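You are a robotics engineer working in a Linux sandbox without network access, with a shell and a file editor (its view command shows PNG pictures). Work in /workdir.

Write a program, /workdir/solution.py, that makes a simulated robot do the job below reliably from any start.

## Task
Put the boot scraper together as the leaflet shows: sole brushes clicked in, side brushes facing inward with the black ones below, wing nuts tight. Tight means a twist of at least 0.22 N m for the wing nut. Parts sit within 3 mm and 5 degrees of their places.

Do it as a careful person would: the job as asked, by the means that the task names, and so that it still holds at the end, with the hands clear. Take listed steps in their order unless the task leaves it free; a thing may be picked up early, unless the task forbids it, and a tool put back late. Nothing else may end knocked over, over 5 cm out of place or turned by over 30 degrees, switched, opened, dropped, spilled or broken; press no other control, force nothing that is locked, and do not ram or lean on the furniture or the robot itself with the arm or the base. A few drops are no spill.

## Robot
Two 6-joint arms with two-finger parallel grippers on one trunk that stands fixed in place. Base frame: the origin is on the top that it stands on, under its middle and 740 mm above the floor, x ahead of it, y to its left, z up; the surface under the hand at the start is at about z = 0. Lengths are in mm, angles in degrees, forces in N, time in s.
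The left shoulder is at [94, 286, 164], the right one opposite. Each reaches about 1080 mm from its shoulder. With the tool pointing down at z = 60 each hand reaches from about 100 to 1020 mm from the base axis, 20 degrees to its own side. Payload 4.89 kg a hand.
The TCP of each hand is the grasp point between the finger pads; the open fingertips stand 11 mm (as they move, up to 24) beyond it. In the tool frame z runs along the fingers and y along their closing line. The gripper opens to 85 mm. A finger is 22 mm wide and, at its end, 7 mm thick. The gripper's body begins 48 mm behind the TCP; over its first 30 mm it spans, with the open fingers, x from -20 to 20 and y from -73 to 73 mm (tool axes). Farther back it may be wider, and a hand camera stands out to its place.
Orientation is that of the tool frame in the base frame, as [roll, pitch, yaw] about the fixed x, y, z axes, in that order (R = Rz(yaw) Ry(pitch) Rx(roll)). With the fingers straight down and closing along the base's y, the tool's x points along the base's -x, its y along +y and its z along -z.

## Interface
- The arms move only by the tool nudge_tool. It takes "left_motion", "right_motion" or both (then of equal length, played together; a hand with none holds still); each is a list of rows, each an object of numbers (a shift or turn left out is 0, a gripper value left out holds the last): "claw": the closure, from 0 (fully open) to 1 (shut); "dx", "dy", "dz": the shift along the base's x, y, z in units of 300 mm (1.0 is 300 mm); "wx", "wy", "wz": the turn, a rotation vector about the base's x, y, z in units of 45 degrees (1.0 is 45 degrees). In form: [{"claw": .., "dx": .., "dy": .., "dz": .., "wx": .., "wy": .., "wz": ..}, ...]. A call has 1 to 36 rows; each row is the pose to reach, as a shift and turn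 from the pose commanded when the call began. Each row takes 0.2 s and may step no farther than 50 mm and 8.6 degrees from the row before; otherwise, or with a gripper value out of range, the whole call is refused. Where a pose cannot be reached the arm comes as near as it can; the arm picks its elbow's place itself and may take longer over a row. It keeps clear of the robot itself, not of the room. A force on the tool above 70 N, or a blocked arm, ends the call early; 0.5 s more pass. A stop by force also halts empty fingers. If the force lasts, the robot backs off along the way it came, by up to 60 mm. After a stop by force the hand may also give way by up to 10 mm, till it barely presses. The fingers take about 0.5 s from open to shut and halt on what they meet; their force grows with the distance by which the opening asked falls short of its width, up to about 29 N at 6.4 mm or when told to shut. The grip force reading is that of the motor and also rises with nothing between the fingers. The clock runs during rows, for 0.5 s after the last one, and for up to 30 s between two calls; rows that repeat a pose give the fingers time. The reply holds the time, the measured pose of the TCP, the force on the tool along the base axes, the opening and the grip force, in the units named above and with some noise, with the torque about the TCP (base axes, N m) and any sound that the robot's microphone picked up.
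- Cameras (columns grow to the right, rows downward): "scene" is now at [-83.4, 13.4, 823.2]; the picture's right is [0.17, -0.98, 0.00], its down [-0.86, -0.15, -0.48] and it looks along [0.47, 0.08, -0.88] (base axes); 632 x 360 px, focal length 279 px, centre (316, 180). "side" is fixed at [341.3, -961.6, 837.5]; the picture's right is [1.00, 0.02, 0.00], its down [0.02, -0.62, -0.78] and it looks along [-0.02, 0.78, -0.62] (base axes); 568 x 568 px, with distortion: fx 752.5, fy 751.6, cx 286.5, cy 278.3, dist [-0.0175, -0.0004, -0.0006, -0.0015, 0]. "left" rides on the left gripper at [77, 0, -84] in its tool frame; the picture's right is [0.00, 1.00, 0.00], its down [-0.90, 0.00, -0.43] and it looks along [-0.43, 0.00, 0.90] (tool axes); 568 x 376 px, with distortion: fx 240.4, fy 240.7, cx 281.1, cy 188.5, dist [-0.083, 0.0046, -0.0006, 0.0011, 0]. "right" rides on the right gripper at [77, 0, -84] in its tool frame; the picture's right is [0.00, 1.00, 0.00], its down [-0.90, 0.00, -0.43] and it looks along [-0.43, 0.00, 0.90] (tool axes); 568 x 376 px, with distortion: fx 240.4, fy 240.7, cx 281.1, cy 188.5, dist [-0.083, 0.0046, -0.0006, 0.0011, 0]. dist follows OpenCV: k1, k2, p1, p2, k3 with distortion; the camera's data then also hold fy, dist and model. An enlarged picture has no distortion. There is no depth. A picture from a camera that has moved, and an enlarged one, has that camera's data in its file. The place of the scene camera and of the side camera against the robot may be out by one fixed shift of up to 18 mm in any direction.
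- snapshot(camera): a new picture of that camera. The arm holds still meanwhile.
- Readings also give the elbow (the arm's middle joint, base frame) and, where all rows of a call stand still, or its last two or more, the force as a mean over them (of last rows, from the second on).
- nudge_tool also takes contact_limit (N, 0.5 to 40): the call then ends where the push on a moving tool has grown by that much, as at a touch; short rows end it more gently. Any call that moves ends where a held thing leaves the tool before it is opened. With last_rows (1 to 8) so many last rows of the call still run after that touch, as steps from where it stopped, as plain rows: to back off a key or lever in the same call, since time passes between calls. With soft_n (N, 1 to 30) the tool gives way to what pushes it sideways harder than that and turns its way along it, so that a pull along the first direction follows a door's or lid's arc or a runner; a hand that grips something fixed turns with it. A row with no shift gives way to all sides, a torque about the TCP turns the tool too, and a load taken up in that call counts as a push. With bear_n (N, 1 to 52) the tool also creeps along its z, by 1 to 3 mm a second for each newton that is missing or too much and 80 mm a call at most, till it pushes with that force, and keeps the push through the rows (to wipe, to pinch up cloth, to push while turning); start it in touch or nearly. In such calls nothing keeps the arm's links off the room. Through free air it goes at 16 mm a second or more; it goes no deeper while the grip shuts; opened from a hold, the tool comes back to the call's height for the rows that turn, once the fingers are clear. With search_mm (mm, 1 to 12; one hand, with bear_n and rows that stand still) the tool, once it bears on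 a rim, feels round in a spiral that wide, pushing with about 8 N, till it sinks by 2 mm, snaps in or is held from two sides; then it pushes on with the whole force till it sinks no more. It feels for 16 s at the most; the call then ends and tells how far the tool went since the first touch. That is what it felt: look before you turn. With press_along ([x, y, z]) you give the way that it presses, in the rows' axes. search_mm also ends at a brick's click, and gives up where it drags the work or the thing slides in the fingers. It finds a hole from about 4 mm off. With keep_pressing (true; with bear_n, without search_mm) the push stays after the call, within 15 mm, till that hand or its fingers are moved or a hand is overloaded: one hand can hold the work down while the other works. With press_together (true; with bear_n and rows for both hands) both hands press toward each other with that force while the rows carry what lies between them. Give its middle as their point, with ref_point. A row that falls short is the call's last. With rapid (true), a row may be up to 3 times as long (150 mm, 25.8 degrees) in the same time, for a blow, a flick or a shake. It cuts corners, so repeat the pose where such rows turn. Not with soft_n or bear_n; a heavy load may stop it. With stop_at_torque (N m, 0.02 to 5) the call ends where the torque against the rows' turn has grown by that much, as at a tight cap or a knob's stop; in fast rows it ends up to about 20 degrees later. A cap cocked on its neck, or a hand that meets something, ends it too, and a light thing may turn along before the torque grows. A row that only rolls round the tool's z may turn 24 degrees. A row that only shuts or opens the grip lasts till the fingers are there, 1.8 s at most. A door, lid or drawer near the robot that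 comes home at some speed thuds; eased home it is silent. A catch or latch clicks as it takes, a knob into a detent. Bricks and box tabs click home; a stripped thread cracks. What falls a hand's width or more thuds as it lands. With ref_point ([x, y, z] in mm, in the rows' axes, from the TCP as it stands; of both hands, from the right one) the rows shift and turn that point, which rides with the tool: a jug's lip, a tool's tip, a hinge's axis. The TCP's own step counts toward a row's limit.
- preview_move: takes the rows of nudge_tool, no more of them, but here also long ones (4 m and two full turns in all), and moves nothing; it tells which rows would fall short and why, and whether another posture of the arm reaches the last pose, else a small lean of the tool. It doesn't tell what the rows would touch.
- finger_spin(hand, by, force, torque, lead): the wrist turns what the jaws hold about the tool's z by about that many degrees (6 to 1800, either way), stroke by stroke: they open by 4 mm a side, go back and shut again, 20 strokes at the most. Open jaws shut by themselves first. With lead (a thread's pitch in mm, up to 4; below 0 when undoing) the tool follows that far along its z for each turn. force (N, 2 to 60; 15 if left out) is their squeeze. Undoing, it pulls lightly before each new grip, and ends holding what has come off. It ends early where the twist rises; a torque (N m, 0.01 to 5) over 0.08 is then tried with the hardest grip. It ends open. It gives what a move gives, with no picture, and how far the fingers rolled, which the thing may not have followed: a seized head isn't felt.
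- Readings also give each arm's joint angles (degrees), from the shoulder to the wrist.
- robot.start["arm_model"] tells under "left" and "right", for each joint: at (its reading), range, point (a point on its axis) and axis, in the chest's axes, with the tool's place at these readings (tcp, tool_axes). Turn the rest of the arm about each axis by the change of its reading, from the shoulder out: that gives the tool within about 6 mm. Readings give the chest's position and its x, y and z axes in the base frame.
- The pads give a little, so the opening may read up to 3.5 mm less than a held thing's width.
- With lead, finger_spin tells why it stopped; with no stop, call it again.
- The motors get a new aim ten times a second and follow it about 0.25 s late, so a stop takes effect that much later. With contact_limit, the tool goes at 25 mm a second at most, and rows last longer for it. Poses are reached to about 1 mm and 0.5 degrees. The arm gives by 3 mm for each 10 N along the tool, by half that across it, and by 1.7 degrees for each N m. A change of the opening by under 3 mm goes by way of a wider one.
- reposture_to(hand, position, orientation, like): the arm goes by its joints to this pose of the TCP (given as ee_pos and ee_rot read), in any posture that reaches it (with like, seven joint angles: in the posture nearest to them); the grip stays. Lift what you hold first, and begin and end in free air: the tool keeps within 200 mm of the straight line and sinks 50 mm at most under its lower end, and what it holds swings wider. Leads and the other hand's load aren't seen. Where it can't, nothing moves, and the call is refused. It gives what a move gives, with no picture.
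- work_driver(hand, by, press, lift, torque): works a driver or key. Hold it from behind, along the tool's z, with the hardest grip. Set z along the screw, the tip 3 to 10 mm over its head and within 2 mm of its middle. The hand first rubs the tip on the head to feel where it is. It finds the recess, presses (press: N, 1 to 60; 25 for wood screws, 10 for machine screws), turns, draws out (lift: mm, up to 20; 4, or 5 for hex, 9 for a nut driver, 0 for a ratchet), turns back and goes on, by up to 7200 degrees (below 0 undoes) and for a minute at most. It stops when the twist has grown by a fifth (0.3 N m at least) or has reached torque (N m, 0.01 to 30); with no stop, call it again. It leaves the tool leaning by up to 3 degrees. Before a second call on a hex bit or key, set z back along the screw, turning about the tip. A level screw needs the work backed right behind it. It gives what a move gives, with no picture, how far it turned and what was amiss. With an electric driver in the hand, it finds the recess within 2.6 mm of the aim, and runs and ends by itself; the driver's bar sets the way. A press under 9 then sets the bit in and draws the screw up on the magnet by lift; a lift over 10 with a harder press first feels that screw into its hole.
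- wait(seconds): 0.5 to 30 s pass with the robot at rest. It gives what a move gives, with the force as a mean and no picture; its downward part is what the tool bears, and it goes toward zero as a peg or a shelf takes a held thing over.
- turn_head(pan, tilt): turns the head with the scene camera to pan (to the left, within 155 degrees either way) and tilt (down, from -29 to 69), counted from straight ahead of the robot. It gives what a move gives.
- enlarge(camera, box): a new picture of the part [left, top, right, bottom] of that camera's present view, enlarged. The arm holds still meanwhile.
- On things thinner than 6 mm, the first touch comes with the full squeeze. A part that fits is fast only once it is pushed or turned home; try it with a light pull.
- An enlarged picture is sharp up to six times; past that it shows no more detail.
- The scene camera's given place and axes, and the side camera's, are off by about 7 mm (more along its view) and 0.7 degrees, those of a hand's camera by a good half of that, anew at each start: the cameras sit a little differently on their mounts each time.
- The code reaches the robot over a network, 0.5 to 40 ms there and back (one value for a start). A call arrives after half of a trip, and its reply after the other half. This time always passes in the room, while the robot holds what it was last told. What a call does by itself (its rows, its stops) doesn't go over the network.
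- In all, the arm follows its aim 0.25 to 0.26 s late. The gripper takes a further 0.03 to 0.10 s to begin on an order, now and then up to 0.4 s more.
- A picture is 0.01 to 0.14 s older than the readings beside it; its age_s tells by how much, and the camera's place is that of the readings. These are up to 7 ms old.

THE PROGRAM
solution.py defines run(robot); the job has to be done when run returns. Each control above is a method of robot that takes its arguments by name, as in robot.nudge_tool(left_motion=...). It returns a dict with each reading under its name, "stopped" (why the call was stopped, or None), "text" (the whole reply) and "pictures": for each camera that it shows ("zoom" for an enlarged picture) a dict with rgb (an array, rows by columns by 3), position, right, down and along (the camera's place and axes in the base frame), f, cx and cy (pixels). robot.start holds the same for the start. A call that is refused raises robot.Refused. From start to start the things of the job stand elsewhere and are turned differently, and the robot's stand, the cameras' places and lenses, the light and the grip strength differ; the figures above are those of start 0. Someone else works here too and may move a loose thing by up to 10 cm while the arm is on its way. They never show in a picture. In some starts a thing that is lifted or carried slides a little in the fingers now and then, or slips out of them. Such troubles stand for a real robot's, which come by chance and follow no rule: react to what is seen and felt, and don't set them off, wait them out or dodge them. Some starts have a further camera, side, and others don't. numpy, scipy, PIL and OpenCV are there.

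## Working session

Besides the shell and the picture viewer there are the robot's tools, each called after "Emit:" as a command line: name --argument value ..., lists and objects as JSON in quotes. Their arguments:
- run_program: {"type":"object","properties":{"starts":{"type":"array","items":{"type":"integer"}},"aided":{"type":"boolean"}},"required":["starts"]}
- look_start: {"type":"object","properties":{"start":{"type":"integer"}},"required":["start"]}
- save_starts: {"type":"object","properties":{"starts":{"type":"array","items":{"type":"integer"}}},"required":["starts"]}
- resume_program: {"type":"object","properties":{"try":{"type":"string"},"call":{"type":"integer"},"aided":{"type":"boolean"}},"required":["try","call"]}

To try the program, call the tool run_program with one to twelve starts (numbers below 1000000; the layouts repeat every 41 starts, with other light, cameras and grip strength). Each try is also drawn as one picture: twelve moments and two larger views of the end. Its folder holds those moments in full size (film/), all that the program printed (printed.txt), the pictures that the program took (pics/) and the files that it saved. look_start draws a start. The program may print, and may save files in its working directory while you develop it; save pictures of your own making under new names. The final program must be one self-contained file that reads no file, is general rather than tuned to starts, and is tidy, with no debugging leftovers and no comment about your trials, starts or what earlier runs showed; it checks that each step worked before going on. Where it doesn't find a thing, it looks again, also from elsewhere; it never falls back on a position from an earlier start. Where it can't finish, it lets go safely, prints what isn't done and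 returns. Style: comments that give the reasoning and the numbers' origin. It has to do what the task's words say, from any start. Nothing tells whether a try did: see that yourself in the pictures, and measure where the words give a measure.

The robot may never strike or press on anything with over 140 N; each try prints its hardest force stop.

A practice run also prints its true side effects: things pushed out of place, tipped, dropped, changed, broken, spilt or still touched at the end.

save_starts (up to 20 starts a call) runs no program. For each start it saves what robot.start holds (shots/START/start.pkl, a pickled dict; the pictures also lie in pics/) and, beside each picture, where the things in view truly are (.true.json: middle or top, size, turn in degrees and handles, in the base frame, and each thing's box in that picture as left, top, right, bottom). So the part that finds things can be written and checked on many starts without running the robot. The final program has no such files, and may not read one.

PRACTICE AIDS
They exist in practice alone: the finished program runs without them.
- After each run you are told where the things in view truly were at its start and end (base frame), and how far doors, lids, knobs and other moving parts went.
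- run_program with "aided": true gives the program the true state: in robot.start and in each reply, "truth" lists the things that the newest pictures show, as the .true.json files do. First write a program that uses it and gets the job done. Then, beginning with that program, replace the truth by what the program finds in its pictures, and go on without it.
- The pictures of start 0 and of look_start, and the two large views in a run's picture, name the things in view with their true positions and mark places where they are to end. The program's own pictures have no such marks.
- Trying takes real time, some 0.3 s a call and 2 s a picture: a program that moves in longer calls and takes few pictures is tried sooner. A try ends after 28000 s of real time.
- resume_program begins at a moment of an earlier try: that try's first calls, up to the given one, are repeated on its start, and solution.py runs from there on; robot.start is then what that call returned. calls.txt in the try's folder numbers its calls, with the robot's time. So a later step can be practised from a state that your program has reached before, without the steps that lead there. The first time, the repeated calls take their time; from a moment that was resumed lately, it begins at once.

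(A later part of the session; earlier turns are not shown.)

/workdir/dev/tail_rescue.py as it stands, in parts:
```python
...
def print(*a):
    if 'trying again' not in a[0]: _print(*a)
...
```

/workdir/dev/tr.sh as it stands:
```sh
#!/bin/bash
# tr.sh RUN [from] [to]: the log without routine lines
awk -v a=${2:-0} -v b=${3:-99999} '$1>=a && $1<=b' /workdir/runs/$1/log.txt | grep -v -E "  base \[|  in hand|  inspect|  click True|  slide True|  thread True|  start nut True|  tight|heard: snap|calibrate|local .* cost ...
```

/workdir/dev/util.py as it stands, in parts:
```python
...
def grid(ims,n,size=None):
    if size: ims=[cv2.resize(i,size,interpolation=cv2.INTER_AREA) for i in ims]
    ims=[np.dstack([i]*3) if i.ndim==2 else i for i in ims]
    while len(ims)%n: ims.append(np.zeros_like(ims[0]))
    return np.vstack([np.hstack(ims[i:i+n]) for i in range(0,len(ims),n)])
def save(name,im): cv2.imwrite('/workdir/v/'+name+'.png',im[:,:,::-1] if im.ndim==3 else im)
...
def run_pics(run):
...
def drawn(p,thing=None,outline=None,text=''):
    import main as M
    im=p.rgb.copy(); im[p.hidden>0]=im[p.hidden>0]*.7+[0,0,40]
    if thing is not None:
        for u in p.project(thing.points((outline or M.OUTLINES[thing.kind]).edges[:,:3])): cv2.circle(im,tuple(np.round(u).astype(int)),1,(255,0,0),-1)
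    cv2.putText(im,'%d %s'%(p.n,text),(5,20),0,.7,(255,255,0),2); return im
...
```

```bash
cd /workdir; for s in 41 42 44 45 46 47 48 49 50 52 53 54; do echo "== $s: fitted $(grep -c -E 'FITTED|PRESSED' runs/023_start$s/log.txt) drops $(grep -c DROP runs/023_start$s/log.txt) troubles $(grep -c TROUBLE runs/023_start$s/log.txt)"; grep -E 'FITTED|PRESSED|DROP' runs/023_start$s/log.txt | awk '{printf "%s:%s%s%s ", $1, substr($3,1,1), ($3=="DROP"?$4:""), ($3=="DROP"?substr($5,1,3):substr($4,1,3))}'; echo; done
```

```text
== 41: fitted 13 drops 7 troubles 31
81:DAsol 125:Fsol 136:DBsol 200:Fsol 260:Fscr 283:Fsle 302:DCsle 332:P*sl 342:DBsle 413:Fsle 427:DBsle 546:Fsle 573:Fbla 616:DBbla 686:Fbla 713:Fyel 749:DCyel 782:P*ye 813:Fwin 840:Fwin 
== 42: fitted 4 drops 3 troubles 32
145:DAsol 241:Fsol 267:DAsol 387:Fsol 420:Fscr 450:Fsle 476:DCsle 
== 44: fitted 2 drops 2 troubles 25
149:DAsol 217:Fsol 250:DCsol 282:P*so 
== 45: fitted 2 drops 3 troubles 24
83:DBsol 150:Fsol 199:DCsol 206:Fsol 220:DAscr 
== 46: fitted 2 drops 2 troubles 25
152:DAsol 229:Fsol 275:Fsol 288:DBscr 
== 47: fitted 8 drops 7 troubles 13
96:DAsol 355:Fsol 388:DBsol 515:P*so 546:Fscr 555:DAsle 646:Fsle 656:DAsle 713:Fsle 730:DBsle 803:Fsle 828:DBsle 923:Fsle 970:DBbla 1052:Fbla 
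== 48: fitted 12 drops 9 troubles 28
147:Fsol 187:DBsol 249:Fsol 295:DCscr 328:P*sc 353:Fsle 362:DAsle 425:Fsle 435:DBsle 498:Fsle 554:DAsle 693:Fsle 706:DBbla 771:Fbla 783:DBbla 897:Fbla 926:Fyel 946:DCyel 979:P*ye 1009:Fwin 1031:DCwin 
== 49: fitted 12 drops 7 troubles 29
105:DBsol 171:Fsol 265:Fsol 298:Fscr 309:DBsle 381:Fsle 399:DCsle 477:P*sl 502:Fsle 538:DAsle 625:Fsle 650:Fbla 677:Fbla 686:DByel 785:Fyel 810:DCyel 843:P*ye 869:Fwin 891:DCwin 
== 50: fitted 14 drops 8 troubles 30
114:Fsol 164:Fsol 194:Fscr 207:DBsle 276:Fsle 286:DBsle 382:Fsle 409:Fsle 440:Fsle 479:Fbla 522:Fbla 571:DCyel 605:P*ye 648:DByel 725:Fyel 736:DBwin 799:Fwin 816:DBwin 872:Fwin 906:DAwin 1000:Fwin 1036:DBwin 
== 52: fitted 12 drops 10 troubles 23
83:DBsol 172:Fsol 235:Fsol 257:DCscr 357:Fscr 376:DBsle 553:Fsle 563:DBsle 673:Fsle 699:Fsle 733:DBsle 807:Fsle 819:DBbla 895:Fbla 942:DBbla 1019:Fbla 1044:DCyel 1079:P*ye 1091:DByel 1162:Fyel 1174:DBwin 1219:Fwin 
== 53: fitted 2 drops 2 troubles 25
124:DBsol 184:Fsol 221:Fsol 236:DBscr 
== 54: fitted 0 drops 1 troubles 25
82:DAsol 
```

```bash
cd /workdir; dev/tr.sh 023_start54 | head -70
```

```text
 73 60 survey [736. 536.] 10 [] 15
 73 60 PICK left sole bru (253 -267 z0 y15) 0.86 o 52 cost 21.94
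 82 99 DROP A sole brush [ 254.5 -273.3 180.8 -34.2 -7.6 -167.3]
 83 100 ! ['heard: thud'] None
 86 105 T fit : the sole brush has slipped out of the fingers
 86 105 search sole brush [ 254.7 -273.3]
 97 127 round [ 254.7 -273.3] 120 []
 105 138 round [285.7 75.9] 170 []
 132 181 known ['sole bru (324 417 z0 y179) 0.91', '*L.sole b (260 -332 z0 y15) 0.24']
 132 181 CLOSE *L.sole b (260 -332 z0 y15) 0.24
 140 190 round [ 260.3 -332.3] 45 []
 140 190 T look_closely : the sole brush is not where it seemed to be
 140 190 search sole brush [ 260.3 -332.3]
 148 199 round [ 260.3 -332.3] 120 []
 156 211 round [285.7 75.9] 170 []
 183 253 known ['sole bru (324 417 z0 y179) 0.91', '*L.sole b (261 -334 z0 y15) 0.18']
 183 253 CLOSE *L.sole b (261 -334 z0 y15) 0.18
 191 262 round [ 261.5 -333.9] 45 []
 191 262 T look_closely : the sole brush is not where it seemed to be
 191 262 search sole brush [ 261.5 -333.9]
 199 271 round [ 261.5 -333.9] 120 []
 207 283 round [285.7 75.9] 170 []
 233 326 known ['sole bru (325 417 z0 y-1) 0.91', '*sole bru (318 384 z0 y123) 0.38']
 233 326 CLOSE *sole bru (318 384 z0 y123) 0.38
 241 340 round [317.6 383.6] 45 ['*L.sole b (277 371 z0 y-3) 0.33 t-e [45.9 47.4] dz 0.0 yaw 2.9 tilt 0']
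 249 351 round [276.7 370.9] 45 []
 249 351 T look_closely : the sole brush is not where it seemed to be
 249 351 search sole brush [317.6 383.6]
 257 360 round [317.6 383.6] 120 []
 265 371 round [285.7 75.9] 170 []
 291 410 known ['sole bru (325 417 z0 y-0) 0.92', '*sole bru (270 -320 z0 y13) 0.21']
 291 410 CLOSE *sole bru (270 -320 z0 y13) 0.21
 299 421 round [ 270.4 -319.6] 45 []
 299 421 T look_closely : the sole brush is not where it seemed to be
 299 421 search sole brush [ 270.4 -319.6]
 308 434 round [ 270.4 -319.6] 120 []
 316 445 round [285.7 75.9] 170 []
 343 489 known ['sole bru (325 417 z0 y-0) 0.92', '*sole bru (345 384 z0 y103) 0.31']
 343 489 CLOSE *sole bru (345 384 z0 y103) 0.31
 351 504 round [344.9 384.3] 45 []
 351 504 T look_closely : the sole brush is not where it seemed to be
 351 504 search sole brush [344.9 384.3]
 359 512 round [344.9 384.3] 120 []
 367 523 round [285.7 75.9] 170 []
 393 562 known ['sole bru (324 417 z0 y-1) 0.92', '*sole bru (317 384 z0 y123) 0.26']
 393 562 CLOSE *sole bru (317 384 z0 y123) 0.26
 401 576 round [317.2 383.5] 45 []
 401 576 T look_closely : the sole brush is not where it seemed to be
 401 576 search sole brush [317.2 383.5]
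 409 585 round [317.2 383.5] 120 []
 417 595 round [285.7 75.9] 170 []
 443 633 known ['sole bru (324 417 z0 y-1) 0.92', '*L.sole b (262 -333 z0 y15) 0.11']
 443 633 CLOSE *L.sole b (262 -333 z0 y15) 0.11
 451 642 round [ 262. -332.8] 45 []
 451 642 T look_closely : the sole brush is not where it seemed to be
 451 642 search sole brush [ 262. -332.8]
 459 652 round [ 262. -332.8] 120 []
 467 665 round [285.7 75.9] 170 []
 494 707 known ['sole bru (324 417 z0 y-1) 0.93', '*sole bru (254 -318 z0 y15) 0.31']
 494 707 CLOSE *sole bru (254 -318 z0 y15) 0.31
 502 718 round [ 254. -318.1] 45 []
 502 718 T look_closely : the sole brush is not where it seemed to be
 502 718 search sole brush [ 254. -318.1]
 510 728 round [ 254. -318.1] 120 []
 518 741 round [285.7 75.9] 170 []
 544 781 known ['sole bru (324 417 z0 y-1) 0.93', '*sole bru (309 383 z0 y123) 0.15']
 544 781 CLOSE *sole bru (309 383 z0 y123) 0.15
 552 796 round [309.2 383.4] 45 ['*L.sole b (279 371 z0 y-3) 0.35 t-e [43.1 47. ] dz 0.0 yaw 3.1 tilt 0']
 560 807 round [279.4 371.4] 45 []
 560 807 T look_closely : the sole brush is not where it seemed to be
```

```bash
cd /workdir/dev; cat > t32.py <<'EOF'
from util import *; import main as M, sys
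P=run_pics(sys.argv[1]); a,b=int(sys.argv[2]),int(sys.argv[3])
L=[p for p in P if a<=p.n<=b][:8]
print([(p.n,p.tag) for p in L])
save('a',grid([drawn(p) for p in L],int(sys.argv[4]) if len(sys.argv)>4 else 2,(568,376)))
EOF
python3 t32.py 023_start54 133 140; ls ../runs/023_start53/pics | head -5;  ls ../runs/023_start53/pics | wc -l
```

```text
[(134, 'look_round'), (136, 'look_round'), (138, 'look_round'), (140, 'look_round')]
000_left.json
000_left.png
000_right.json
000_right.png
000_scene.json
1378
```

View /workdir/v/a.png

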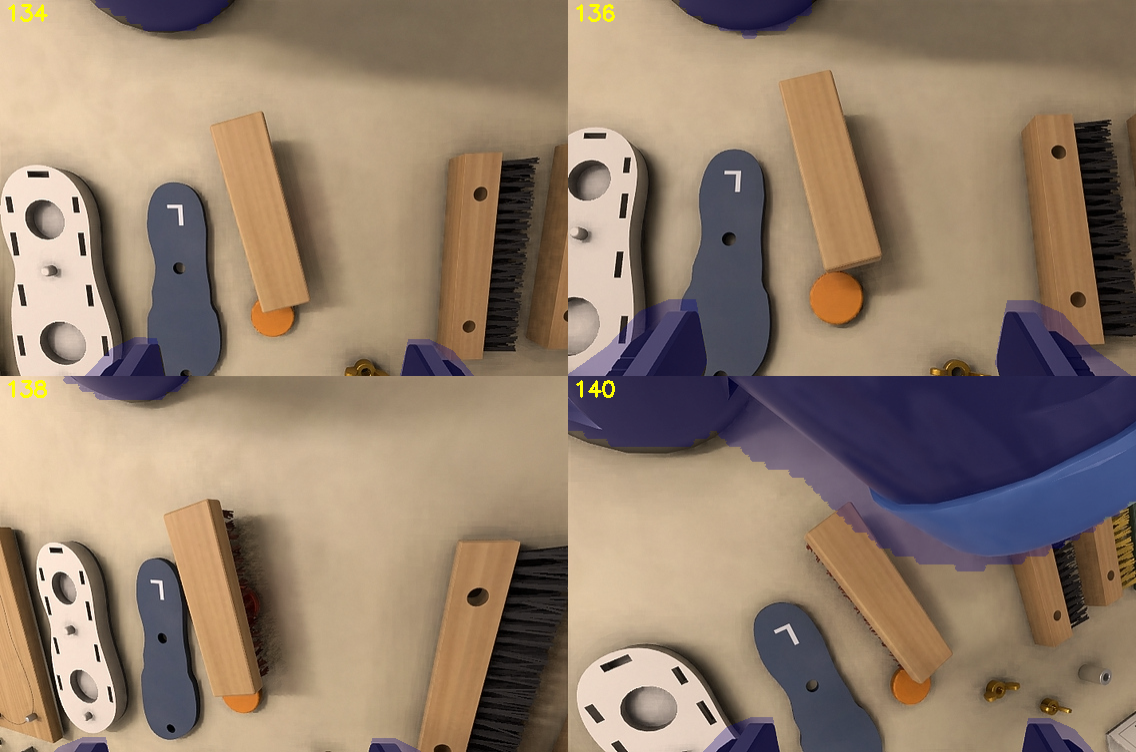

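```bash
cd /workdir; echo == 44; dev/tr.sh 023_start44 245 420; echo == 45; dev/tr.sh 023_start45 195 280; echo == 46;  dev/tr.sh 023_start46 285 340; echo == 53;  dev/tr.sh 023_start53 230 300
```

```text
== 44
 250 413 DROP C sole brush [350.2 444.8 84.9 -0. -0. 2.6]
 253 417 T fit : the sole brush has slipped out of the fingers
 255 421 search sole brush [348.6 444.8]
 263 428 round [348.6 444.8] 120 ['*sole bru (350 446 z8 y2) 0.96 t-e [-1. -1.1] dz 5.7 yaw 0.9 tilt 0']
 263 428 known ['*sole bru (350 446 z8 y2) 0.96']
 263 428 CLOSE *sole bru (350 446 z8 y2) 0.96
 271 443 round [350. 446.2] 45 ['*sole bru (350 446 z9 y2) 0.97 t-e [-1. -1.3] dz 4.9 yaw 1.1 tilt 0']
 282 467 press True sole brush (-31, 21)
 282 467 PRESSED *sole bru (350 446 z9 y2) 0.97
 282 467 PICK left scraper (463 461 z0 y108) 1.00 o 30 cost 4.32
 303 516 PUT scraper (145 106 z0 y0) 1.00
 303 516 PICK right scraper (145 106 z0 y0) 1.00 o 30 cost 0
 317 543 ! ['heard: thud'] stopped in row 6 (right hand): the held thing left the tool; the commanded pose is now the measured one
 318 544 T fit : the scraper bar has slipped out of the fingers
 318 544 search scraper bar [193.2 248. ]
 327 558 round [193.2 248. ] 120 []
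 336 576 round [329.8 412.9] 170 ['*scraper (495 351 z66 y137) 0.48 t-e [ 86.7 391.1] dz -81.0 yaw 21.7 tilt 90']
 359 616 known ['*scraper (498 -301 z0 y90) 0.60']
 359 616 CLOSE *scraper (498 -301 z0 y90) 0.60
 367 628 round [ 497.6 -301. ] 45 []
 367 628 T look_closely : the scraper bar is not where it seemed to be
 367 628 search scraper bar [ 497.6 -301. ]
 375 637 round [ 497.6 -301. ] 120 []
 384 652 round [329.8 412.9] 170 ['*scraper (486 353 z58 y144) 0.44 t-e [121.7 375.7] dz -73.1 yaw 15.2 tilt 90']
 409 695 known ['*scraper (537 -376 z0 y84) 0.54']
 409 695 CLOSE *scraper (537 -376 z0 y84) 0.54
 418 710 round [ 536.5 -375.7] 45 []
 418 710 T look_closely : the scraper bar is not where it seemed to be
 418 710 search scraper bar [ 536.5 -375.7]
== 45
 199 318 DROP C sole brush [343.9 249. 69. -0.1 -0.1 0.3]
 206 330 FITTED sole brush (31, 21)
 206 330 PICK left scraper (467 175 z0 y103) 1.00 o 30 cost 0
 220 353 DROP A scraper bar [468.8 175.2 176.6 -7.8 34. 102.5]
 221 354 ! ['heard: thud'] None
 224 358 T fit : the scraper bar has slipped out of the fingers
 224 358 search scraper bar [468.9 174.4]
 232 366 round [468.9 174.4] 120 []
 241 386 round [323.9 280.6] 170 []
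 247 403 known ['*scraper (344 230 z0 y1) 0.57']
 247 403 CLOSE *scraper (344 230 z0 y1) 0.57
 255 414 round [344. 230.2] 45 []
 255 414 T look_closely : the scraper bar is not where it seemed to be
 255 414 search scraper bar [344. 230.2]
 263 426 round [344. 230.2] 120 []
 271 441 round [323.9 280.6] 170 []
 277 459 known ['*scraper (360 167 z0 y0) 0.66']
 277 459 CLOSE *scraper (360 167 z0 y0) 0.66
== 46
 288 482 DROP B scraper bar [223.4 277.4 178.2 -0.1 0.2 57.3]
 291 486 T fit : the scraper bar has slipped out of the fingers
 291 486 search scraper bar [223.8 277.7]
 299 493 round [223.8 277.7] 120 []
 307 510 round [352.6 284.5] 170 ['*scraper (489 194 z37 y95) 0.45 t-e [128.3 272.9] dz -52.0 yaw -21.2 tilt 90']
 316 532 known ['*scraper (251 241 z0 y90) 0.60']
 316 532 CLOSE *scraper (251 241 z0 y90) 0.60
 324 543 round [250.9 240.6] 45 []
 324 543 T look_closely : the scraper bar is not where it seemed to be
 324 543 search scraper bar [250.9 240.6]
 332 557 round [250.9 240.6] 120 []
 340 574 round [352.6 284.5] 170 ['*scraper (488 255 z69 y151) 0.44 t-e [266.4 101.1] dz -83.5 yaw -76.7 tilt 90']
== 53
 236 365 DROP B scraper bar [227.3 238.3 173.9 -0.7 -1.1 68.7]
 237 366 ! ['heard: thud'] None
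 239 368 T fit : the scraper bar has slipped out of the fingers
 239 368 search scraper bar [227.9 239. ]
 248 382 round [227.9 239. ] 120 ['*scraper (224 270 z8 y65) 0.66 t-e [ 1. -4.2] dz 5.0 yaw -1.3 tilt 20']
 248 382 known ['*scraper (224 270 z8 y65) 0.66']
 248 382 CLOSE *scraper (224 270 z8 y65) 0.66
 256 395 round [223.8 269.8] 45 ['*scraper (222 268 z11 y65) 0.57 t-e [ 3.1 -4.8] dz 1.8 yaw -1.2 tilt 20']
 256 395 PICK left *scraper (222 268 z11 y65) 0.57 o 30 cost 60.18
 271 439 PUT *scraper (470 256 z0 y90) 1.00
 271 439 CLOSE *scraper (470 256 z0 y90) 1.00
 279 446 round [470. 256.] 45 []
 279 446 T look_closely : the scraper bar is not where it seemed to be
 279 446 search scraper bar [470. 256.]
 287 456 round [470. 256.] 120 []
 296 476 round [310.8 261.6] 170 []
```

```bash
cd /workdir; echo == 42; dev/tr.sh 023_start42 470 700; echo == 47; dev/tr.sh 023_start47 1045 1500
```

```text
== 42
 476 788 DROP C sleeve [253.4 146.3 158.1 -0.1 0. -4.8]
 479 792 T fit : the sleeve has slipped out of the fingers
 481 794 search sleeve [253.4 146.2]
 489 802 round [253.4 146.2] 120 ['*sleeve (255 143 z22 y0) 0.59 t-e [0.3 1.4] dz -9.1 yaw 0.0 tilt 0', '*L.sleeve (303 41 z8 y113) 0.47 true-est [113
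 497 816 round [297.2 236.5] 170 ['*sleeve (446 213 z91 y0) 0.63 t-e [-75.2 112.4] dz -78.2 yaw 0.0 tilt 0', '*sleeve (466 199 z69 y0) 0.56 true-est [
 497 816 known ['sleeve (346 666 z0 y0) 1.00', 'sleeve (498 421 z0 y0) 1.00', '*sleeve (446 213 z91 y0) 0.63']
 497 816 CLOSE *sleeve (446 213 z91 y0) 0.63
 505 837 round [446.2 212.6] 45 []
 505 837 T look_closely : the sleeve is not where it seemed to be
 505 837 search sleeve [446.2 212.6]
 513 847 round [446.2 212.6] 120 ['*L.sleeve (356 137 z79 y116) 0.51 t-e [49.9 88.4] dz -60.9 yaw 55.5 tilt 0']
 521 864 round [297.2 236.5] 170 ['*sleeve (350 137 z66 y0) 0.49 t-e [-94.9 7.4] dz -53.0 yaw 0.0 tilt 0', '*L.sleeve (369 323 z78 y150) 0.49 true-est
 543 905 known ['sleeve (346 666 z0 y0) 1.00', 'sleeve (498 421 z0 y0) 1.00', '*sleeve (497 -406 z0 y0) 0.71']
 543 905 CLOSE *sleeve (497 -406 z0 y0) 0.71
 551 919 round [ 497.5 -405.9] 45 []
 551 919 T look_closely : the sleeve is not where it seemed to be
 551 919 search sleeve [ 497.5 -405.9]
 559 929 round [ 497.5 -405.9] 120 ['*sleeve (498 -529 z11 y0) 0.63 t-e [-242.9 673.4] dz 2.1 yaw 0.0 tilt 0']
 559 929 known ['sleeve (346 666 z0 y0) 1.00', 'sleeve (498 421 z0 y0) 1.00', '*sleeve (498 -529 z11 y0) 0.63']
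 559 929 CLOSE *sleeve (498 -529 z11 y0) 0.63
 567 942 round [ 497.9 -529.4] 45 ['*sleeve (497 -563 z25 y0) 0.68 t-e [-242.4 707.3] dz -12.2 yaw 0.0 tilt 0', '*sleeve (498 -534 z17 y0) 0.64 true-e
 575 952 round [ 497.4 -563.3] 45 ['*sleeve (498 -567 z20 y0) 0.67 t-e [-242.9 710.8] dz -6.9 yaw 0.0 tilt 0', '*sleeve (498 -538 z24 y0) 0.64 true-es
 575 952 PICK right *sleeve (498 -567 z20 y0) 0.67 o 36 cost 0
 577 962 T pick_up : the hand met something
 579 966 search sleeve [ 497.9 -566.8]
 588 978 round [ 497.9 -566.8] 120 ['*sleeve (498 -538 z25 y0) 0.65 t-e [-242.7 682.1] dz -12.1 yaw 0.0 tilt 0', '*sleeve (498 -568 z18 y0) 0.63 true-
 588 978 known ['sleeve (346 666 z0 y0) 1.00', 'sleeve (498 421 z0 y0) 1.00', '*sleeve (498 -538 z25 y0) 0.65']
 588 978 CLOSE *sleeve (498 -538 z25 y0) 0.65
 596 990 round [ 497.7 -538.1] 45 ['*sleeve (498 -536 z21 y0) 0.69 t-e [-242.8 679.5] dz -8.0 yaw 0.0 tilt 0', '*sleeve (498 -565 z21 y0) 0.63 true-es
 596 990 PICK right *sleeve (498 -536 z21 y0) 0.69 o 36 cost 0
 598 1003 T pick_up : the hand met something
 600 1007 search sleeve [ 497.8 -535.5]
 609 1018 round [ 497.8 -535.5] 120 ['*sleeve (497 -537 z24 y0) 0.66 t-e [-242.2 680.8] dz -11.4 yaw 0.0 tilt 0', '*sleeve (498 -566 z22 y0) 0.64 true
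 609 1018 known ['sleeve (346 666 z0 y0) 1.00', 'sleeve (498 421 z0 y0) 1.00', '*sleeve (497 -537 z24 y0) 0.66']
 609 1018 CLOSE *sleeve (497 -537 z24 y0) 0.66
 617 1030 round [ 497.2 -536.8] 45 ['*sleeve (498 -535 z19 y0) 0.67 t-e [-242.7 678.9] dz -6.1 yaw 0.0 tilt 0', '*sleeve (497 -565 z23 y0) 0.64 true-e
 617 1030 PICK right *sleeve (498 -535 z19 y0) 0.67 o 36 cost 0
 619 1042 T pick_up : the hand met something
 621 1046 search sleeve [ 497.7 -534.9]
 629 1057 round [ 497.7 -534.9] 120 ['*sleeve (498 -565 z22 y0) 0.64 t-e [-243. 709.4] dz -8.6 yaw 0.0 tilt 0', '*sleeve (498 -535 z19 y0) 0.64 true-e
 629 1057 known ['sleeve (346 666 z0 y0) 1.00', 'sleeve (498 421 z0 y0) 1.00', '*sleeve (498 -565 z22 y0) 0.64']
 629 1057 CLOSE *sleeve (498 -565 z22 y0) 0.64
 637 1071 round [ 498. -565.4] 45 ['*sleeve (498 -567 z21 y0) 0.67 t-e [-242.9 710.7] dz -7.7 yaw 0.0 tilt 0', '*sleeve (498 -539 z25 y0) 0.64 true-es
 637 1071 PICK right *sleeve (498 -567 z21 y0) 0.67 o 36 cost 0
 639 1080 T pick_up : the hand met something
 641 1084 search sleeve [ 497.9 -566.7]
 649 1095 round [ 497.9 -566.7] 120 ['*sleeve (498 -567 z21 y0) 0.66 t-e [-243.2 710.7] dz -7.8 yaw 0.0 tilt 0', '*sleeve (498 -538 z25 y0) 0.64 true-
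 649 1095 known ['sleeve (346 666 z0 y0) 1.00', 'sleeve (498 421 z0 y0) 1.00', '*sleeve (498 -567 z21 y0) 0.66']
 649 1095 CLOSE *sleeve (498 -567 z21 y0) 0.66
 657 1108 round [ 498.2 -566.7] 45 ['*sleeve (498 -567 z21 y0) 0.68 t-e [-242.7 710.5] dz -8.5 yaw 0.0 tilt 0', '*sleeve (498 -538 z24 y0) 0.65 true-e
 657 1108 PICK right *sleeve (498 -567 z21 y0) 0.68 o 36 cost 0
 659 1118 T pick_up : the hand met something
 661 1122 search sleeve [ 497.7 -566.5]
 669 1132 round [ 497.7 -566.5] 120 ['*sleeve (498 -567 z20 y0) 0.65 t-e [-243.1 711.1] dz -7.3 yaw 0.0 tilt 0', '*sleeve (498 -538 z24 y0) 0.64 true-
 669 1132 known ['sleeve (346 666 z0 y0) 1.00', 'sleeve (498 421 z0 y0) 1.00', '*sleeve (498 -567 z20 y0) 0.65']
 669 1132 CLOSE *sleeve (498 -567 z20 y0) 0.65
 677 1145 round [ 498.1 -567.1] 45 ['*sleeve (498 -567 z22 y0) 0.67 t-e [-242.9 710.7] dz -8.7 yaw 0.0 tilt 0', '*sleeve (498 -538 z24 y0) 0.64 true-e
 677 1145 PICK right *sleeve (498 -567 z22 y0) 0.67 o 36 cost 0
 679 1154 T pick_up : the hand met something
 681 1158 search sleeve [ 497.9 -566.7]
 689 1170 round [ 497.9 -566.7] 120 ['*sleeve (498 -567 z20 y0) 0.66 t-e [-243. 710.9] dz -7.3 yaw 0.0 tilt 0', '*sleeve (498 -538 z25 y0) 0.64 true-e
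 689 1170 known ['sleeve (346 666 z0 y0) 1.00', 'sleeve (498 421 z0 y0) 1.00', '*sleeve (498 -567 z20 y0) 0.66']
 689 1170 CLOSE *sleeve (498 -567 z20 y0) 0.66
 697 1182 round [ 498. -566.9] 45 ['*sleeve (498 -567 z21 y0) 0.67 t-e [-242.9 710.7] dz -8.3 yaw 0.0 tilt 0', '*sleeve (498 -538 z23 y0) 0.64 true-es
 697 1182 PICK right *sleeve (498 -567 z21 y0) 0.67 o 36 cost 0
== 47
1052 2026 FITTED black side brush (-81.5, 15)
1052 2026 search black side brush None
1060 2034 round [295.9 68.6] 170 []
1087 2078 known []
1087 2078 search black side brush None
1095 2090 round [295.9 68.6] 170 []
1121 2128 known []
1121 2128 search black side brush None
1129 2140 round [295.9 68.6] 170 []
1156 2183 known []
1156 2183 search black side brush None
1164 2194 round [295.9 68.6] 170 []
1190 2231 known []
1190 2231 search black side brush None
1198 2243 round [295.9 68.6] 170 []
1224 2280 known []
1224 2280 search black side brush None
1232 2291 round [295.9 68.6] 170 []
1259 2332 known []
1259 2332 search black side brush None
1267 2343 round [295.9 68.6] 170 []
1293 2380 known []
1293 2380 search black side brush None
1301 2391 round [295.9 68.6] 170 []
1327 2431 known []
1327 2431 search black side brush None
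1335 2442 round [295.9 68.6] 170 []
1361 2481 known []
1361 2481 search black side brush None
1369 2493 round [295.9 68.6] 170 []
1395 2531 known []
1395 2531 search black side brush None
1403 2542 round [295.9 68.6] 170 []
1429 2582 known []
1429 2582 search black side brush None
1437 2595 round [295.9 68.6] 170 []
1463 2635 known []
1463 2635 search black side brush None
1471 2646 round [295.9 68.6] 170 []
```

```bash
cd /workdir; echo == 47; dev/tr.sh 023_start47 965 1052; echo == 41; dev/tr.sh 023_start41 838 930; echo == 48; dev/tr.sh 023_start48 1028 1100;  echo == 49; dev/tr.sh 023_start49 888 960
```

```text
== 47
 970 1897 DROP B black side brush [ 319.7 14.6 179.2 -0.1 0.1 -180.5]
 971 1899 ! ['heard: thud'] None
 973 1901 T fit : the black side brush has slipped out of the fingers
 973 1901 search black side brush [319.8 14.8]
 981 1912 round [319.8 14.8] 120 []
 990 1927 round [295.7 68.6] 170 []
1017 1967 known ['black si (288 -190 z0 y182) 0.69']
1017 1967 PICK right black si (288 -190 z0 y182) 0.69 o 60 cost 18.86
1052 2026 FITTED black side brush (-81.5, 15)
1052 2026 search black side brush None
== 41
 840 1486 FITTED wing nut (np.float64(95.0), np.float64(-35.0))
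 840 1486 PICK left wing nut (424 405 z0 y134) 1.00 o 34 cost 0
 852 1510 ! [] stopped in row 12 (left hand): the held thing left the tool; the commanded pose is now the measured one
 853 1511 T pick_up : the wing nut has slipped out of the fingers
 855 1515 search wing nut [424. 406.1]
 864 1527 round [424. 406.1] 120 ['*L.wing n (447 428 z0 y314) 0.93 t-e [1.1 0.8] dz -1.5 yaw -0.2 tilt 122']
 864 1527 known ['wing nut (440 511 z0 y25) 1.00', '*L.wing n (447 428 z0 y314) 0.93']
 864 1527 CLOSE *L.wing n (447 428 z0 y314) 0.93
 873 1546 round [446.7 428.2] 45 ['*L.wing n (447 428 z0 y313) 0.98 t-e [0.9 0.7] dz -1.5 yaw 0.8 tilt 122']
 873 1546 PICK left *L.wing n (447 428 z0 y313) 0.98 o 37 cost 0
 886 1591 PUT *L.wing n (270 -71 z0 y180) 1.00
 886 1591 CLOSE *L.wing n (270 -71 z0 y180) 1.00
 894 1598 round [270. -71.] 45 ['*L.wing n (264 -74 z0 y195) 0.94 t-e [-0.5 1.5] dz -1.5 yaw 1.2 tilt 122']
 894 1598 PICK left *L.wing n (264 -74 z0 y195) 0.94 o 55 cost -100
 908 1645 PUT *wing nut (270 -71 z0 y0) 1.00
 908 1645 CLOSE *wing nut (270 -71 z0 y0) 1.00
 916 1654 round [270. -71.] 45 ['*wing nut (269 -75 z0 y-0) 0.99 t-e [ 0.5 -1. ] dz -0.5 yaw -0.8 tilt 0']
 916 1654 PICK left wing nut (269 -75 z0 y-0) 0.99 o 34 cost 0
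 925 1674 ! ['heard: thud'] None
 926 1675 ! [] stopped in row 1 (left hand): the held thing left the tool; the commanded pose is now the measured one
 926 1675 T locate_base : the wing nut has slipped out of the fingers
 926 1675 search wing nut [326.8 54. ]
== 48
1031 1840 DROP C wing nut [367.9 -0.9 166. -0. 0. 150.9]
1034 1844 T fit : the wing nut has slipped out of the fingers
1036 1846 search wing nut [367.9 -0.8]
1044 1855 round [367.9 -0.8] 120 ['*wing nut (368 111 z75 y106) 0.67 t-e [-108.4 29.9] dz 24.1 yaw 45.3 tilt 0', '*wing nut (335 -0 z75 y106) 0.65 tru
1044 1855 known ['wing nut (394 489 z0 y104) 1.00', 'wing nut (584 397 z0 y147) 1.00', '*wing nut (368 111 z75 y106) 0.67']
1044 1855 CLOSE *wing nut (368 111 z75 y106) 0.67
1052 1870 round [368.3 111.4] 45 ['*wing nut (368 113 z75 y115) 0.68 t-e [-103.4 47.2] dz 24.6 yaw 35.7 tilt 0', '*wing nut (357 74 z80 y39) 0.58 true
1052 1870 SHOVE False *wing nut (368 113 z75 y115) 0.68
1052 1870 T advance : no wing nut can be got at
1052 1870 search wing nut [367.5 112.7]
1060 1893 round [367.5 112.7] 120 ['*wing nut (248 123 z102 y68) 0.81 t-e [-96.2 29.3] dz -3.5 yaw 71.5 tilt 0', '*wing nut (368 113 z75 y107) 0.69 tr
1060 1893 known ['wing nut (394 489 z0 y104) 1.00', 'wing nut (584 397 z0 y147) 1.00', '*wing nut (248 123 z102 y68) 0.81']
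1060 1893 CLOSE *wing nut (248 123 z102 y68) 0.81
1071 1917 round [247.8 122.7] 45 ['*wing nut (238 145 z75 y39) 0.69 t-e [-104.8 -43.3] dz 23.6 yaw -80.4 tilt 0', '*wing nut (221 81 z96 y59) 0.66 tru
1071 1917 SHOVE False *wing nut (238 145 z75 y39) 0.69
1071 1917 T advance : no wing nut can be got at
1071 1917 search wing nut [237.5 144.9]
1080 1940 round [237.5 144.9] 120 ['*wing nut (216 36 z72 y75) 0.73 t-e [ 0.4 33.2] dz 26.5 yaw 64.1 tilt 0', '*wing nut (236 143 z79 y44) 0.67 true-e
1080 1940 known ['wing nut (394 489 z0 y104) 1.00', 'wing nut (584 397 z0 y147) 1.00', '*wing nut (216 36 z72 y75) 0.73']
1080 1940 CLOSE *wing nut (216 36 z72 y75) 0.73
1089 1959 round [215.9 36. ] 45 ['*wing nut (214 31 z72 y52) 0.76 t-e [-7.6 32.7] dz 26.5 yaw 87.0 tilt 0', '*wing nut (219 67 z81 y112) 0.66 true-est
1089 1959 SHOVE False *wing nut (214 31 z72 y52) 0.76
1089 1959 T advance : no wing nut can be got at
1089 1959 search wing nut [214.5 30.9]
1098 1984 round [214.5 30.9] 120 ['*wing nut (213 31 z77 y49) 0.76 t-e [-8.9 31. ] dz 21.4 yaw 89.9 tilt 0', '*wing nut (329 6 z76 y114) 0.72 true-est
1098 1984 known ['wing nut (394 489 z0 y104) 1.00', 'wing nut (584 397 z0 y147) 1.00', '*wing nut (213 31 z77 y49) 0.76']
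1098 1984 CLOSE *wing nut (213 31 z77 y49) 0.76
== 49
 891 1564 DROP C wing nut [390. 159.7 161.4 -0. 0.1 51.7]
 894 1568 T fit : the wing nut has slipped out of the fingers
 896 1571 search wing nut [390.5 160.1]
 904 1579 round [390.5 160.1] 120 ['*wing nut (368 54 z72 y95) 0.70 t-e [ 3.8 -34.6] dz 26.3 yaw 7.1 tilt 0', '*wing nut (362 165 z74 y138) 0.67 true-
 904 1579 known ['wing nut (537 457 z0 y5) 1.00', 'wing nut (629 -213 z0 y84) 0.99', '*wing nut (368 54 z72 y95) 0.70']
 904 1579 CLOSE *wing nut (368 54 z72 y95) 0.70
 912 1594 round [367.9 54.3] 45 ['*wing nut (369 48 z72 y122) 0.78 t-e [ -6. -35.2] dz 26.5 yaw -19.6 tilt 0', '*wing nut (369 88 z79 y58) 0.66 true-e
 912 1594 PICK left *wing nut (369 48 z72 y122) 0.78 o 56 cost 141.11
 918 1613 T pick_up : the fingers did not close on the wing nut
 920 1617 search wing nut [368.9 47.7]
 928 1626 round [368.9 47.7] 120 ['*wing nut (369 54 z74 y123) 0.75 t-e [-10. -34.1] dz 24.3 yaw -20.9 tilt 0', '*wing nut (390 163 z98 y58) 0.71 true
 928 1626 known ['wing nut (537 457 z0 y5) 1.00', 'wing nut (629 -213 z0 y84) 0.99', '*wing nut (369 54 z74 y123) 0.75']
 928 1626 CLOSE *wing nut (369 54 z74 y123) 0.75
 936 1640 round [368.9 53.9] 45 ['*wing nut (368 59 z75 y97) 0.72 t-e [ 0.9 -35.8] dz 23.7 yaw 5.3 tilt 0', '*wing nut (371 88 z79 y59) 0.62 true-est 
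 936 1640 SHOVE False *wing nut (368 59 z75 y97) 0.72
 936 1640 T advance : no wing nut can be got at
 936 1640 search wing nut [367.5 59. ]
 944 1661 round [367.5 59. ] 120 ['*wing nut (367 59 z75 y96) 0.72 t-e [ 1.2 -36.3] dz 23.5 yaw 6.0 tilt 0', '*wing nut (390 163 z99 y58) 0.68 true-es
 944 1661 known ['wing nut (537 457 z0 y5) 1.00', 'wing nut (629 -213 z0 y84) 0.99', '*wing nut (367 59 z75 y96) 0.72']
 944 1661 CLOSE *wing nut (367 59 z75 y96) 0.72
 952 1676 round [367.1 59. ] 45 ['*wing nut (367 60 z75 y92) 0.71 t-e [ 3. -35.8] dz 23.5 yaw 9.7 tilt 0', '*wing nut (372 87 z84 y63) 0.61 true-est [
 952 1676 SHOVE False *wing nut (367 60 z75 y92) 0.71
 952 1676 T advance : no wing nut can be got at
 952 1676 search wing nut [367.3 59.6]
 960 1696 round [367.3 59.6] 120 ['*wing nut (367 59 z75 y97) 0.73 t-e [ 0.4 -36.2] dz 23.6 yaw 5.0 tilt 0', '*wing nut (390 163 z99 y58) 0.68 true-es
 960 1696 known ['wing nut (537 457 z0 y5) 1.00', 'wing nut (629 -213 z0 y84) 0.99', '*wing nut (367 59 z75 y97) 0.73']
 960 1696 CLOSE *wing nut (367 59 z75 y97) 0.73
```

```bash
cd /workdir; echo == 50; dev/tr.sh 023_start50 1034 1100; echo == 52; dev/tr.sh 023_start52 1219 1400; cat runs/023_start47/pics/$(ls runs/023_start47/pics | grep json | sed -n 300p) | head -c 900; ls runs/023_start47/pics | sed -n '590,600p'
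```

```text
== 50
1036 1842 DROP B wing nut [210. 134.9 179.5 0.1 0.2 38.3]
1037 1844 ! ['heard: thud'] None
1039 1846 T fit : the wing nut has slipped out of the fingers
1039 1846 search wing nut [210.8 135.5]
1047 1854 round [210.8 135.5] 120 ['*wing nut (205 120 z12 y11) 0.93 t-e [-0.1 -0. ] dz 0.5 yaw 1.2 tilt 0', '*wing nut (309 73 z99 y-1) 0.76 true-est
1047 1854 known ['*wing nut (205 120 z12 y11) 0.93']
1047 1854 CLOSE *wing nut (205 120 z12 y11) 0.93
1055 1870 round [205.1 120. ] 45 ['*wing nut (205 120 z13 y12) 0.94 t-e [-0.5 -0.3] dz -0.1 yaw 0.1 tilt 0']
1055 1870 SHOVE False *wing nut (205 120 z13 y12) 0.94
1055 1870 T advance : no wing nut can be got at
1055 1870 search wing nut [205.4 120.4]
1063 1882 round [205.4 120.4] 120 ['*wing nut (205 121 z13 y11) 0.96 t-e [-0. -0.5] dz -0.6 yaw 1.1 tilt 0', '*wing nut (305 71 z102 y3) 0.76 true-est
1063 1882 known ['*wing nut (205 121 z13 y11) 0.96']
1063 1882 CLOSE *wing nut (205 121 z13 y11) 0.96
1071 1897 round [204.9 120.5] 45 ['*wing nut (205 120 z12 y12) 0.95 t-e [-0.3 -0.2] dz 0.1 yaw 0.0 tilt 0']
1071 1897 SHOVE False *wing nut (205 120 z12 y12) 0.95
1071 1897 T advance : no wing nut can be got at
1071 1897 search wing nut [205.3 120.3]
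1079 1909 round [205.3 120.3] 120 ['*wing nut (205 121 z12 y12) 0.96 t-e [-0.2 -0.6] dz 0.1 yaw -0.5 tilt 0', '*wing nut (220 65 z73 y14) 0.75 true-es
1079 1909 known ['*wing nut (205 121 z12 y12) 0.96']
1079 1909 CLOSE *wing nut (205 121 z12 y12) 0.96
1087 1924 round [205.1 120.6] 45 ['*wing nut (205 120 z12 y12) 0.96 t-e [-0.4 -0.3] dz 0.5 yaw 0.4 tilt 0']
1087 1924 SHOVE False *wing nut (205 120 z12 y12) 0.96
1087 1924 T advance : no wing nut can be got at
1087 1924 search wing nut [205.3 120.3]
1095 1936 round [205.3 120.3] 120 ['*wing nut (205 121 z13 y10) 0.95 t-e [ 0.1 -0.7] dz -0.5 yaw 1.8 tilt 0', '*wing nut (304 69 z96 y3) 0.78 true-est
1095 1936 known ['*wing nut (205 121 z13 y10) 0.95']
1095 1936 CLOSE *wing nut (205 121 z13 y10) 0.95
== 52
1219 2222 FITTED wing nut (np.float64(-95.0), np.float64(65.0))
1219 2222 PICK left wing nut (304 300 z0 y73) 0.96 o 34 cost 4.72
1222 2231 T inspect : the wing nut is not where it was
1224 2235 search wing nut [303.6 300.3]
1234 2248 round [303.6 300.3] 120 ['*wing nut (341 192 z77 y3) 0.74 t-e [-0.3 33.2] dz 21.5 yaw -60.3 tilt 0', '*wing nut (303 299 z0 y74) 0.70 true-e
1234 2248 known ['wing nut (357 -277 z0 y77) 1.00', 'wing nut (508 515 z0 y82) 0.98', '*wing nut (341 192 z77 y3) 0.74']
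1234 2248 CLOSE *wing nut (341 192 z77 y3) 0.74
1242 2264 round [341.2 191.8] 45 ['*wing nut (347 192 z72 y25) 0.75 t-e [ 7.1 33.5] dz 26.5 yaw -82.2 tilt 0', '*wing nut (318 195 z72 y140) 0.64 true
1242 2264 SHOVE False *wing nut (347 192 z72 y25) 0.75
1242 2264 T advance : no wing nut can be got at
1242 2264 search wing nut [346.8 191.7]
1250 2285 round [346.8 191.7] 120 ['*wing nut (346 191 z72 y24) 0.73 t-e [ 7.4 33.8] dz 26.4 yaw -81.1 tilt 0', '*wing nut (305 299 z0 y74) 0.64 true-
1250 2285 known ['wing nut (357 -277 z0 y77) 1.00', 'wing nut (508 515 z0 y82) 0.98', '*wing nut (346 191 z72 y24) 0.73']
1250 2285 CLOSE *wing nut (346 191 z72 y24) 0.73
1258 2302 round [346. 191.1] 45 ['*wing nut (346 192 z72 y25) 0.73 t-e [ 7.7 33.2] dz 26.5 yaw -82.4 tilt 0', '*wing nut (310 196 z79 y144) 0.63 true-
1258 2302 SHOVE False *wing nut (346 192 z72 y25) 0.73
1258 2302 T advance : no wing nut can be got at
1258 2302 search wing nut [346.3 191.7]
1266 2325 round [346.3 191.7] 120 ['*wing nut (345 191 z74 y25) 0.73 t-e [ 8.5 33.1] dz 24.6 yaw -81.8 tilt 0', '*wing nut (231 199 z76 y30) 0.64 true
1266 2325 known ['wing nut (357 -277 z0 y77) 1.00', 'wing nut (508 515 z0 y82) 0.98', '*wing nut (345 191 z74 y25) 0.73']
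1266 2325 CLOSE *wing nut (345 191 z74 y25) 0.73
1274 2340 round [345.1 191.4] 45 ['*wing nut (343 192 z74 y26) 0.72 t-e [10.3 31.8] dz 24.5 yaw -82.7 tilt 0', '*wing nut (311 196 z81 y143) 0.64 true
1274 2340 SHOVE False *wing nut (343 192 z74 y26) 0.72
1274 2340 T advance : no wing nut can be got at
1274 2340 search wing nut [343.5 191.9]
1282 2363 round [343.5 191.9] 120 ['*wing nut (346 191 z72 y26) 0.73 t-e [ 8.2 33.9] dz 26.5 yaw -82.6 tilt 0', '*wing nut (232 200 z77 y30) 0.65 true
1282 2363 known ['wing nut (357 -277 z0 y77) 1.00', 'wing nut (508 515 z0 y82) 0.98', '*wing nut (346 191 z72 y26) 0.73']
1282 2363 CLOSE *wing nut (346 191 z72 y26) 0.73
1290 2378 round [346.2 190.9] 45 ['*wing nut (346 192 z72 y23) 0.72 t-e [ 6.5 33.5] dz 26.5 yaw -79.7 tilt 0', '*wing nut (309 196 z78 y144) 0.65 true
1290 2378 SHOVE False *wing nut (346 192 z72 y23) 0.72
1290 2378 T advance : no wing nut can be got at
1290 2378 search wing nut [346. 191.6]
1298 2400 round [346. 191.6] 120 ['*wing nut (346 191 z74 y25) 0.72 t-e [ 8.1 33.2] dz 24.4 yaw -81.9 tilt 0', '*wing nut (305 299 z0 y73) 0.65 true-e
1298 2400 known ['wing nut (357 -277 z0 y77) 1.00', 'wing nut (508 515 z0 y82) 0.98', '*wing nut (346 191 z74 y25) 0.72']
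1298 2400 CLOSE *wing nut (346 191 z74 y25) 0.72
1306 2416 round [345.6 191.5] 45 ['*wing nut (347 192 z72 y27) 0.73 t-e [ 7.8 33.3] dz 26.5 yaw -83.5 tilt 0', '*wing nut (310 196 z81 y143) 0.63 true
1306 2416 PICK left *wing nut (347 192 z72 y27) 0.73 o 56 cost 142.31
1312 2432 ! [] stopped in row 1 (left hand): the held thing left the tool; the commanded pose is now the measured one
1312 2432 T pick_up : the fingers did not close on the wing nut
1314 2437 search wing nut [346.9 191.7]
1322 2445 round [346.9 191.7] 120 ['*wing nut (344 194 z74 y160) 0.72 t-e [ 16.3 -26.6] dz 24.8 yaw -37.0 tilt 0', '*wing nut (231 200 z78 y31) 0.69 t
1322 2445 known ['wing nut (357 -277 z0 y77) 1.00', 'wing nut (508 515 z0 y82) 0.98', '*wing nut (344 194 z74 y160) 0.72']
1322 2445 CLOSE *wing nut (344 194 z74 y160) 0.72
1330 2460 round [344.2 194.4] 45 ['*wing nut (344 193 z74 y22) 0.75 t-e [ 6.3 32.3] dz 24.4 yaw -79.3 tilt 0', '*wing nut (317 196 z78 y144) 0.68 true
1330 2460 SHOVE False *wing nut (344 193 z74 y22) 0.75
1330 2460 T advance : no wing nut can be got at
1330 2460 search wing nut [344.4 192.8]
1338 2482 round [344.4 192.8] 120 ['*wing nut (344 192 z73 y26) 0.73 t-e [ 9.2 32.1] dz 25.3 yaw -82.6 tilt 0', '*wing nut (372 81 z100 y109) 0.72 tru
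1338 2482 known ['wing nut (357 -277 z0 y77) 1.00', 'wing nut (508 515 z0 y82) 0.98', '*wing nut (344 192 z73 y26) 0.73']
1338 2482 CLOSE *wing nut (344 192 z73 y26) 0.73
1346 2497 round [343.6 192.1] 45 ['*wing nut (345 193 z74 y24) 0.75 t-e [ 6.7 31.5] dz 24.5 yaw -80.6 tilt 0', '*wing nut (316 196 z78 y144) 0.63 true
1346 2497 SHOVE False *wing nut (345 193 z74 y24) 0.75
1346 2497 T advance : no wing nut can be got at
1346 2497 search wing nut [344.5 193.5]
1354 2518 round [344.5 193.5] 120 ['*wing nut (344 192 z73 y22) 0.74 t-e [ 6.8 33.3] dz 25.5 yaw -78.9 tilt 0', '*wing nut (231 200 z78 y31) 0.68 true
1354 2518 known ['wing nut (357 -277 z0 y77) 1.00', 'wing nut (508 515 z0 y82) 0.98', '*wing nut (344 192 z73 y22) 0.74']
1354 2518 CLOSE *wing nut (344 192 z73 y22) 0.74
1362 2535 round [344.1 191.6] 45 ['*wing nut (345 193 z72 y24) 0.75 t-e [ 6.5 32.3] dz 26.0 yaw -80.7 tilt 0', '*wing nut (317 196 z78 y144) 0.65 true
1362 2535 SHOVE False *wing nut (345 193 z72 y24) 0.75
1362 2535 T advance : no wing nut can be got at
1362 2535 search wing nut [345. 192.8]
1370 2555 round [345. 192.8] 120 ['*wing nut (343 192 z74 y22) 0.72 t-e [ 7.7 32.2] dz 24.6 yaw -78.5 tilt 0', '*wing nut (231 200 z78 y32) 0.68 true-
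1370 2555 known ['wing nut (357 -277 z0 y77) 1.00', 'wing nut (508 515 z0 y82) 0.98', '*wing nut (343 192 z74 y22) 0.72']
1370 2555 CLOSE *wing nut (343 192 z74 y22) 0.72
1378 2570 round [342.6 192.2] 45 ['*wing nut (344 193 z74 y24) 0.73 t-e [ 7.3 31.5] dz 24.1 yaw -81.2 tilt 0', '*wing nut (316 196 z74 y141) 0.65 true
1378 2570 SHOVE False *wing nut (344 193 z74 y24) 0.73
1378 2570 T advance : no wing nut can be got at
1378 2570 search wing nut [344.3 193.3]
1386 2589 round [344.3 193.3] 120 ['*wing nut (375 79 z96 y81) 0.74 t-e [138.2 59.5] dz 2.5 yaw 42.2 tilt 0', '*wing nut (344 192 z74 y21) 0.72 true-e
1386 2589 known ['wing nut (357 -277 z0 y77) 1.00', 'wing nut (508 515 z0 y82) 0.98', '*wing nut (375 79 z96 y81) 0.74']
1386 2589 CLOSE *wing nut (375 79 z96 y81) 0.74
1394 2607 round [374.6 79.1] 45 ['*wing nut (348 65 z76 y149) 0.64 t-e [ 90.3 -132.7] dz 22.6 yaw -26.2 tilt 0']
{"position": [201.7, -197.9, 417.2], "right": [-0.0002, 1.0, -0.0039], "down": [0.9776, 0.0011, 0.2108], "along": [0.2108, -0.0037, -0.9776], "f": 240.4, "cx": 281.1, "cy": 188.5, "fy": 240.7, "dist": [-0.083, 0.0046, -0.0006, 0.0011, 0], "model": "radial", "age_s": 0.04}1445_zoom.png
1447_left.json
1447_left.png
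1448_zoom.json
1448_zoom.png
1450_left.json
1450_left.png
1451_zoom.json
1451_zoom.png
1454_right.json
1454_right.png
```

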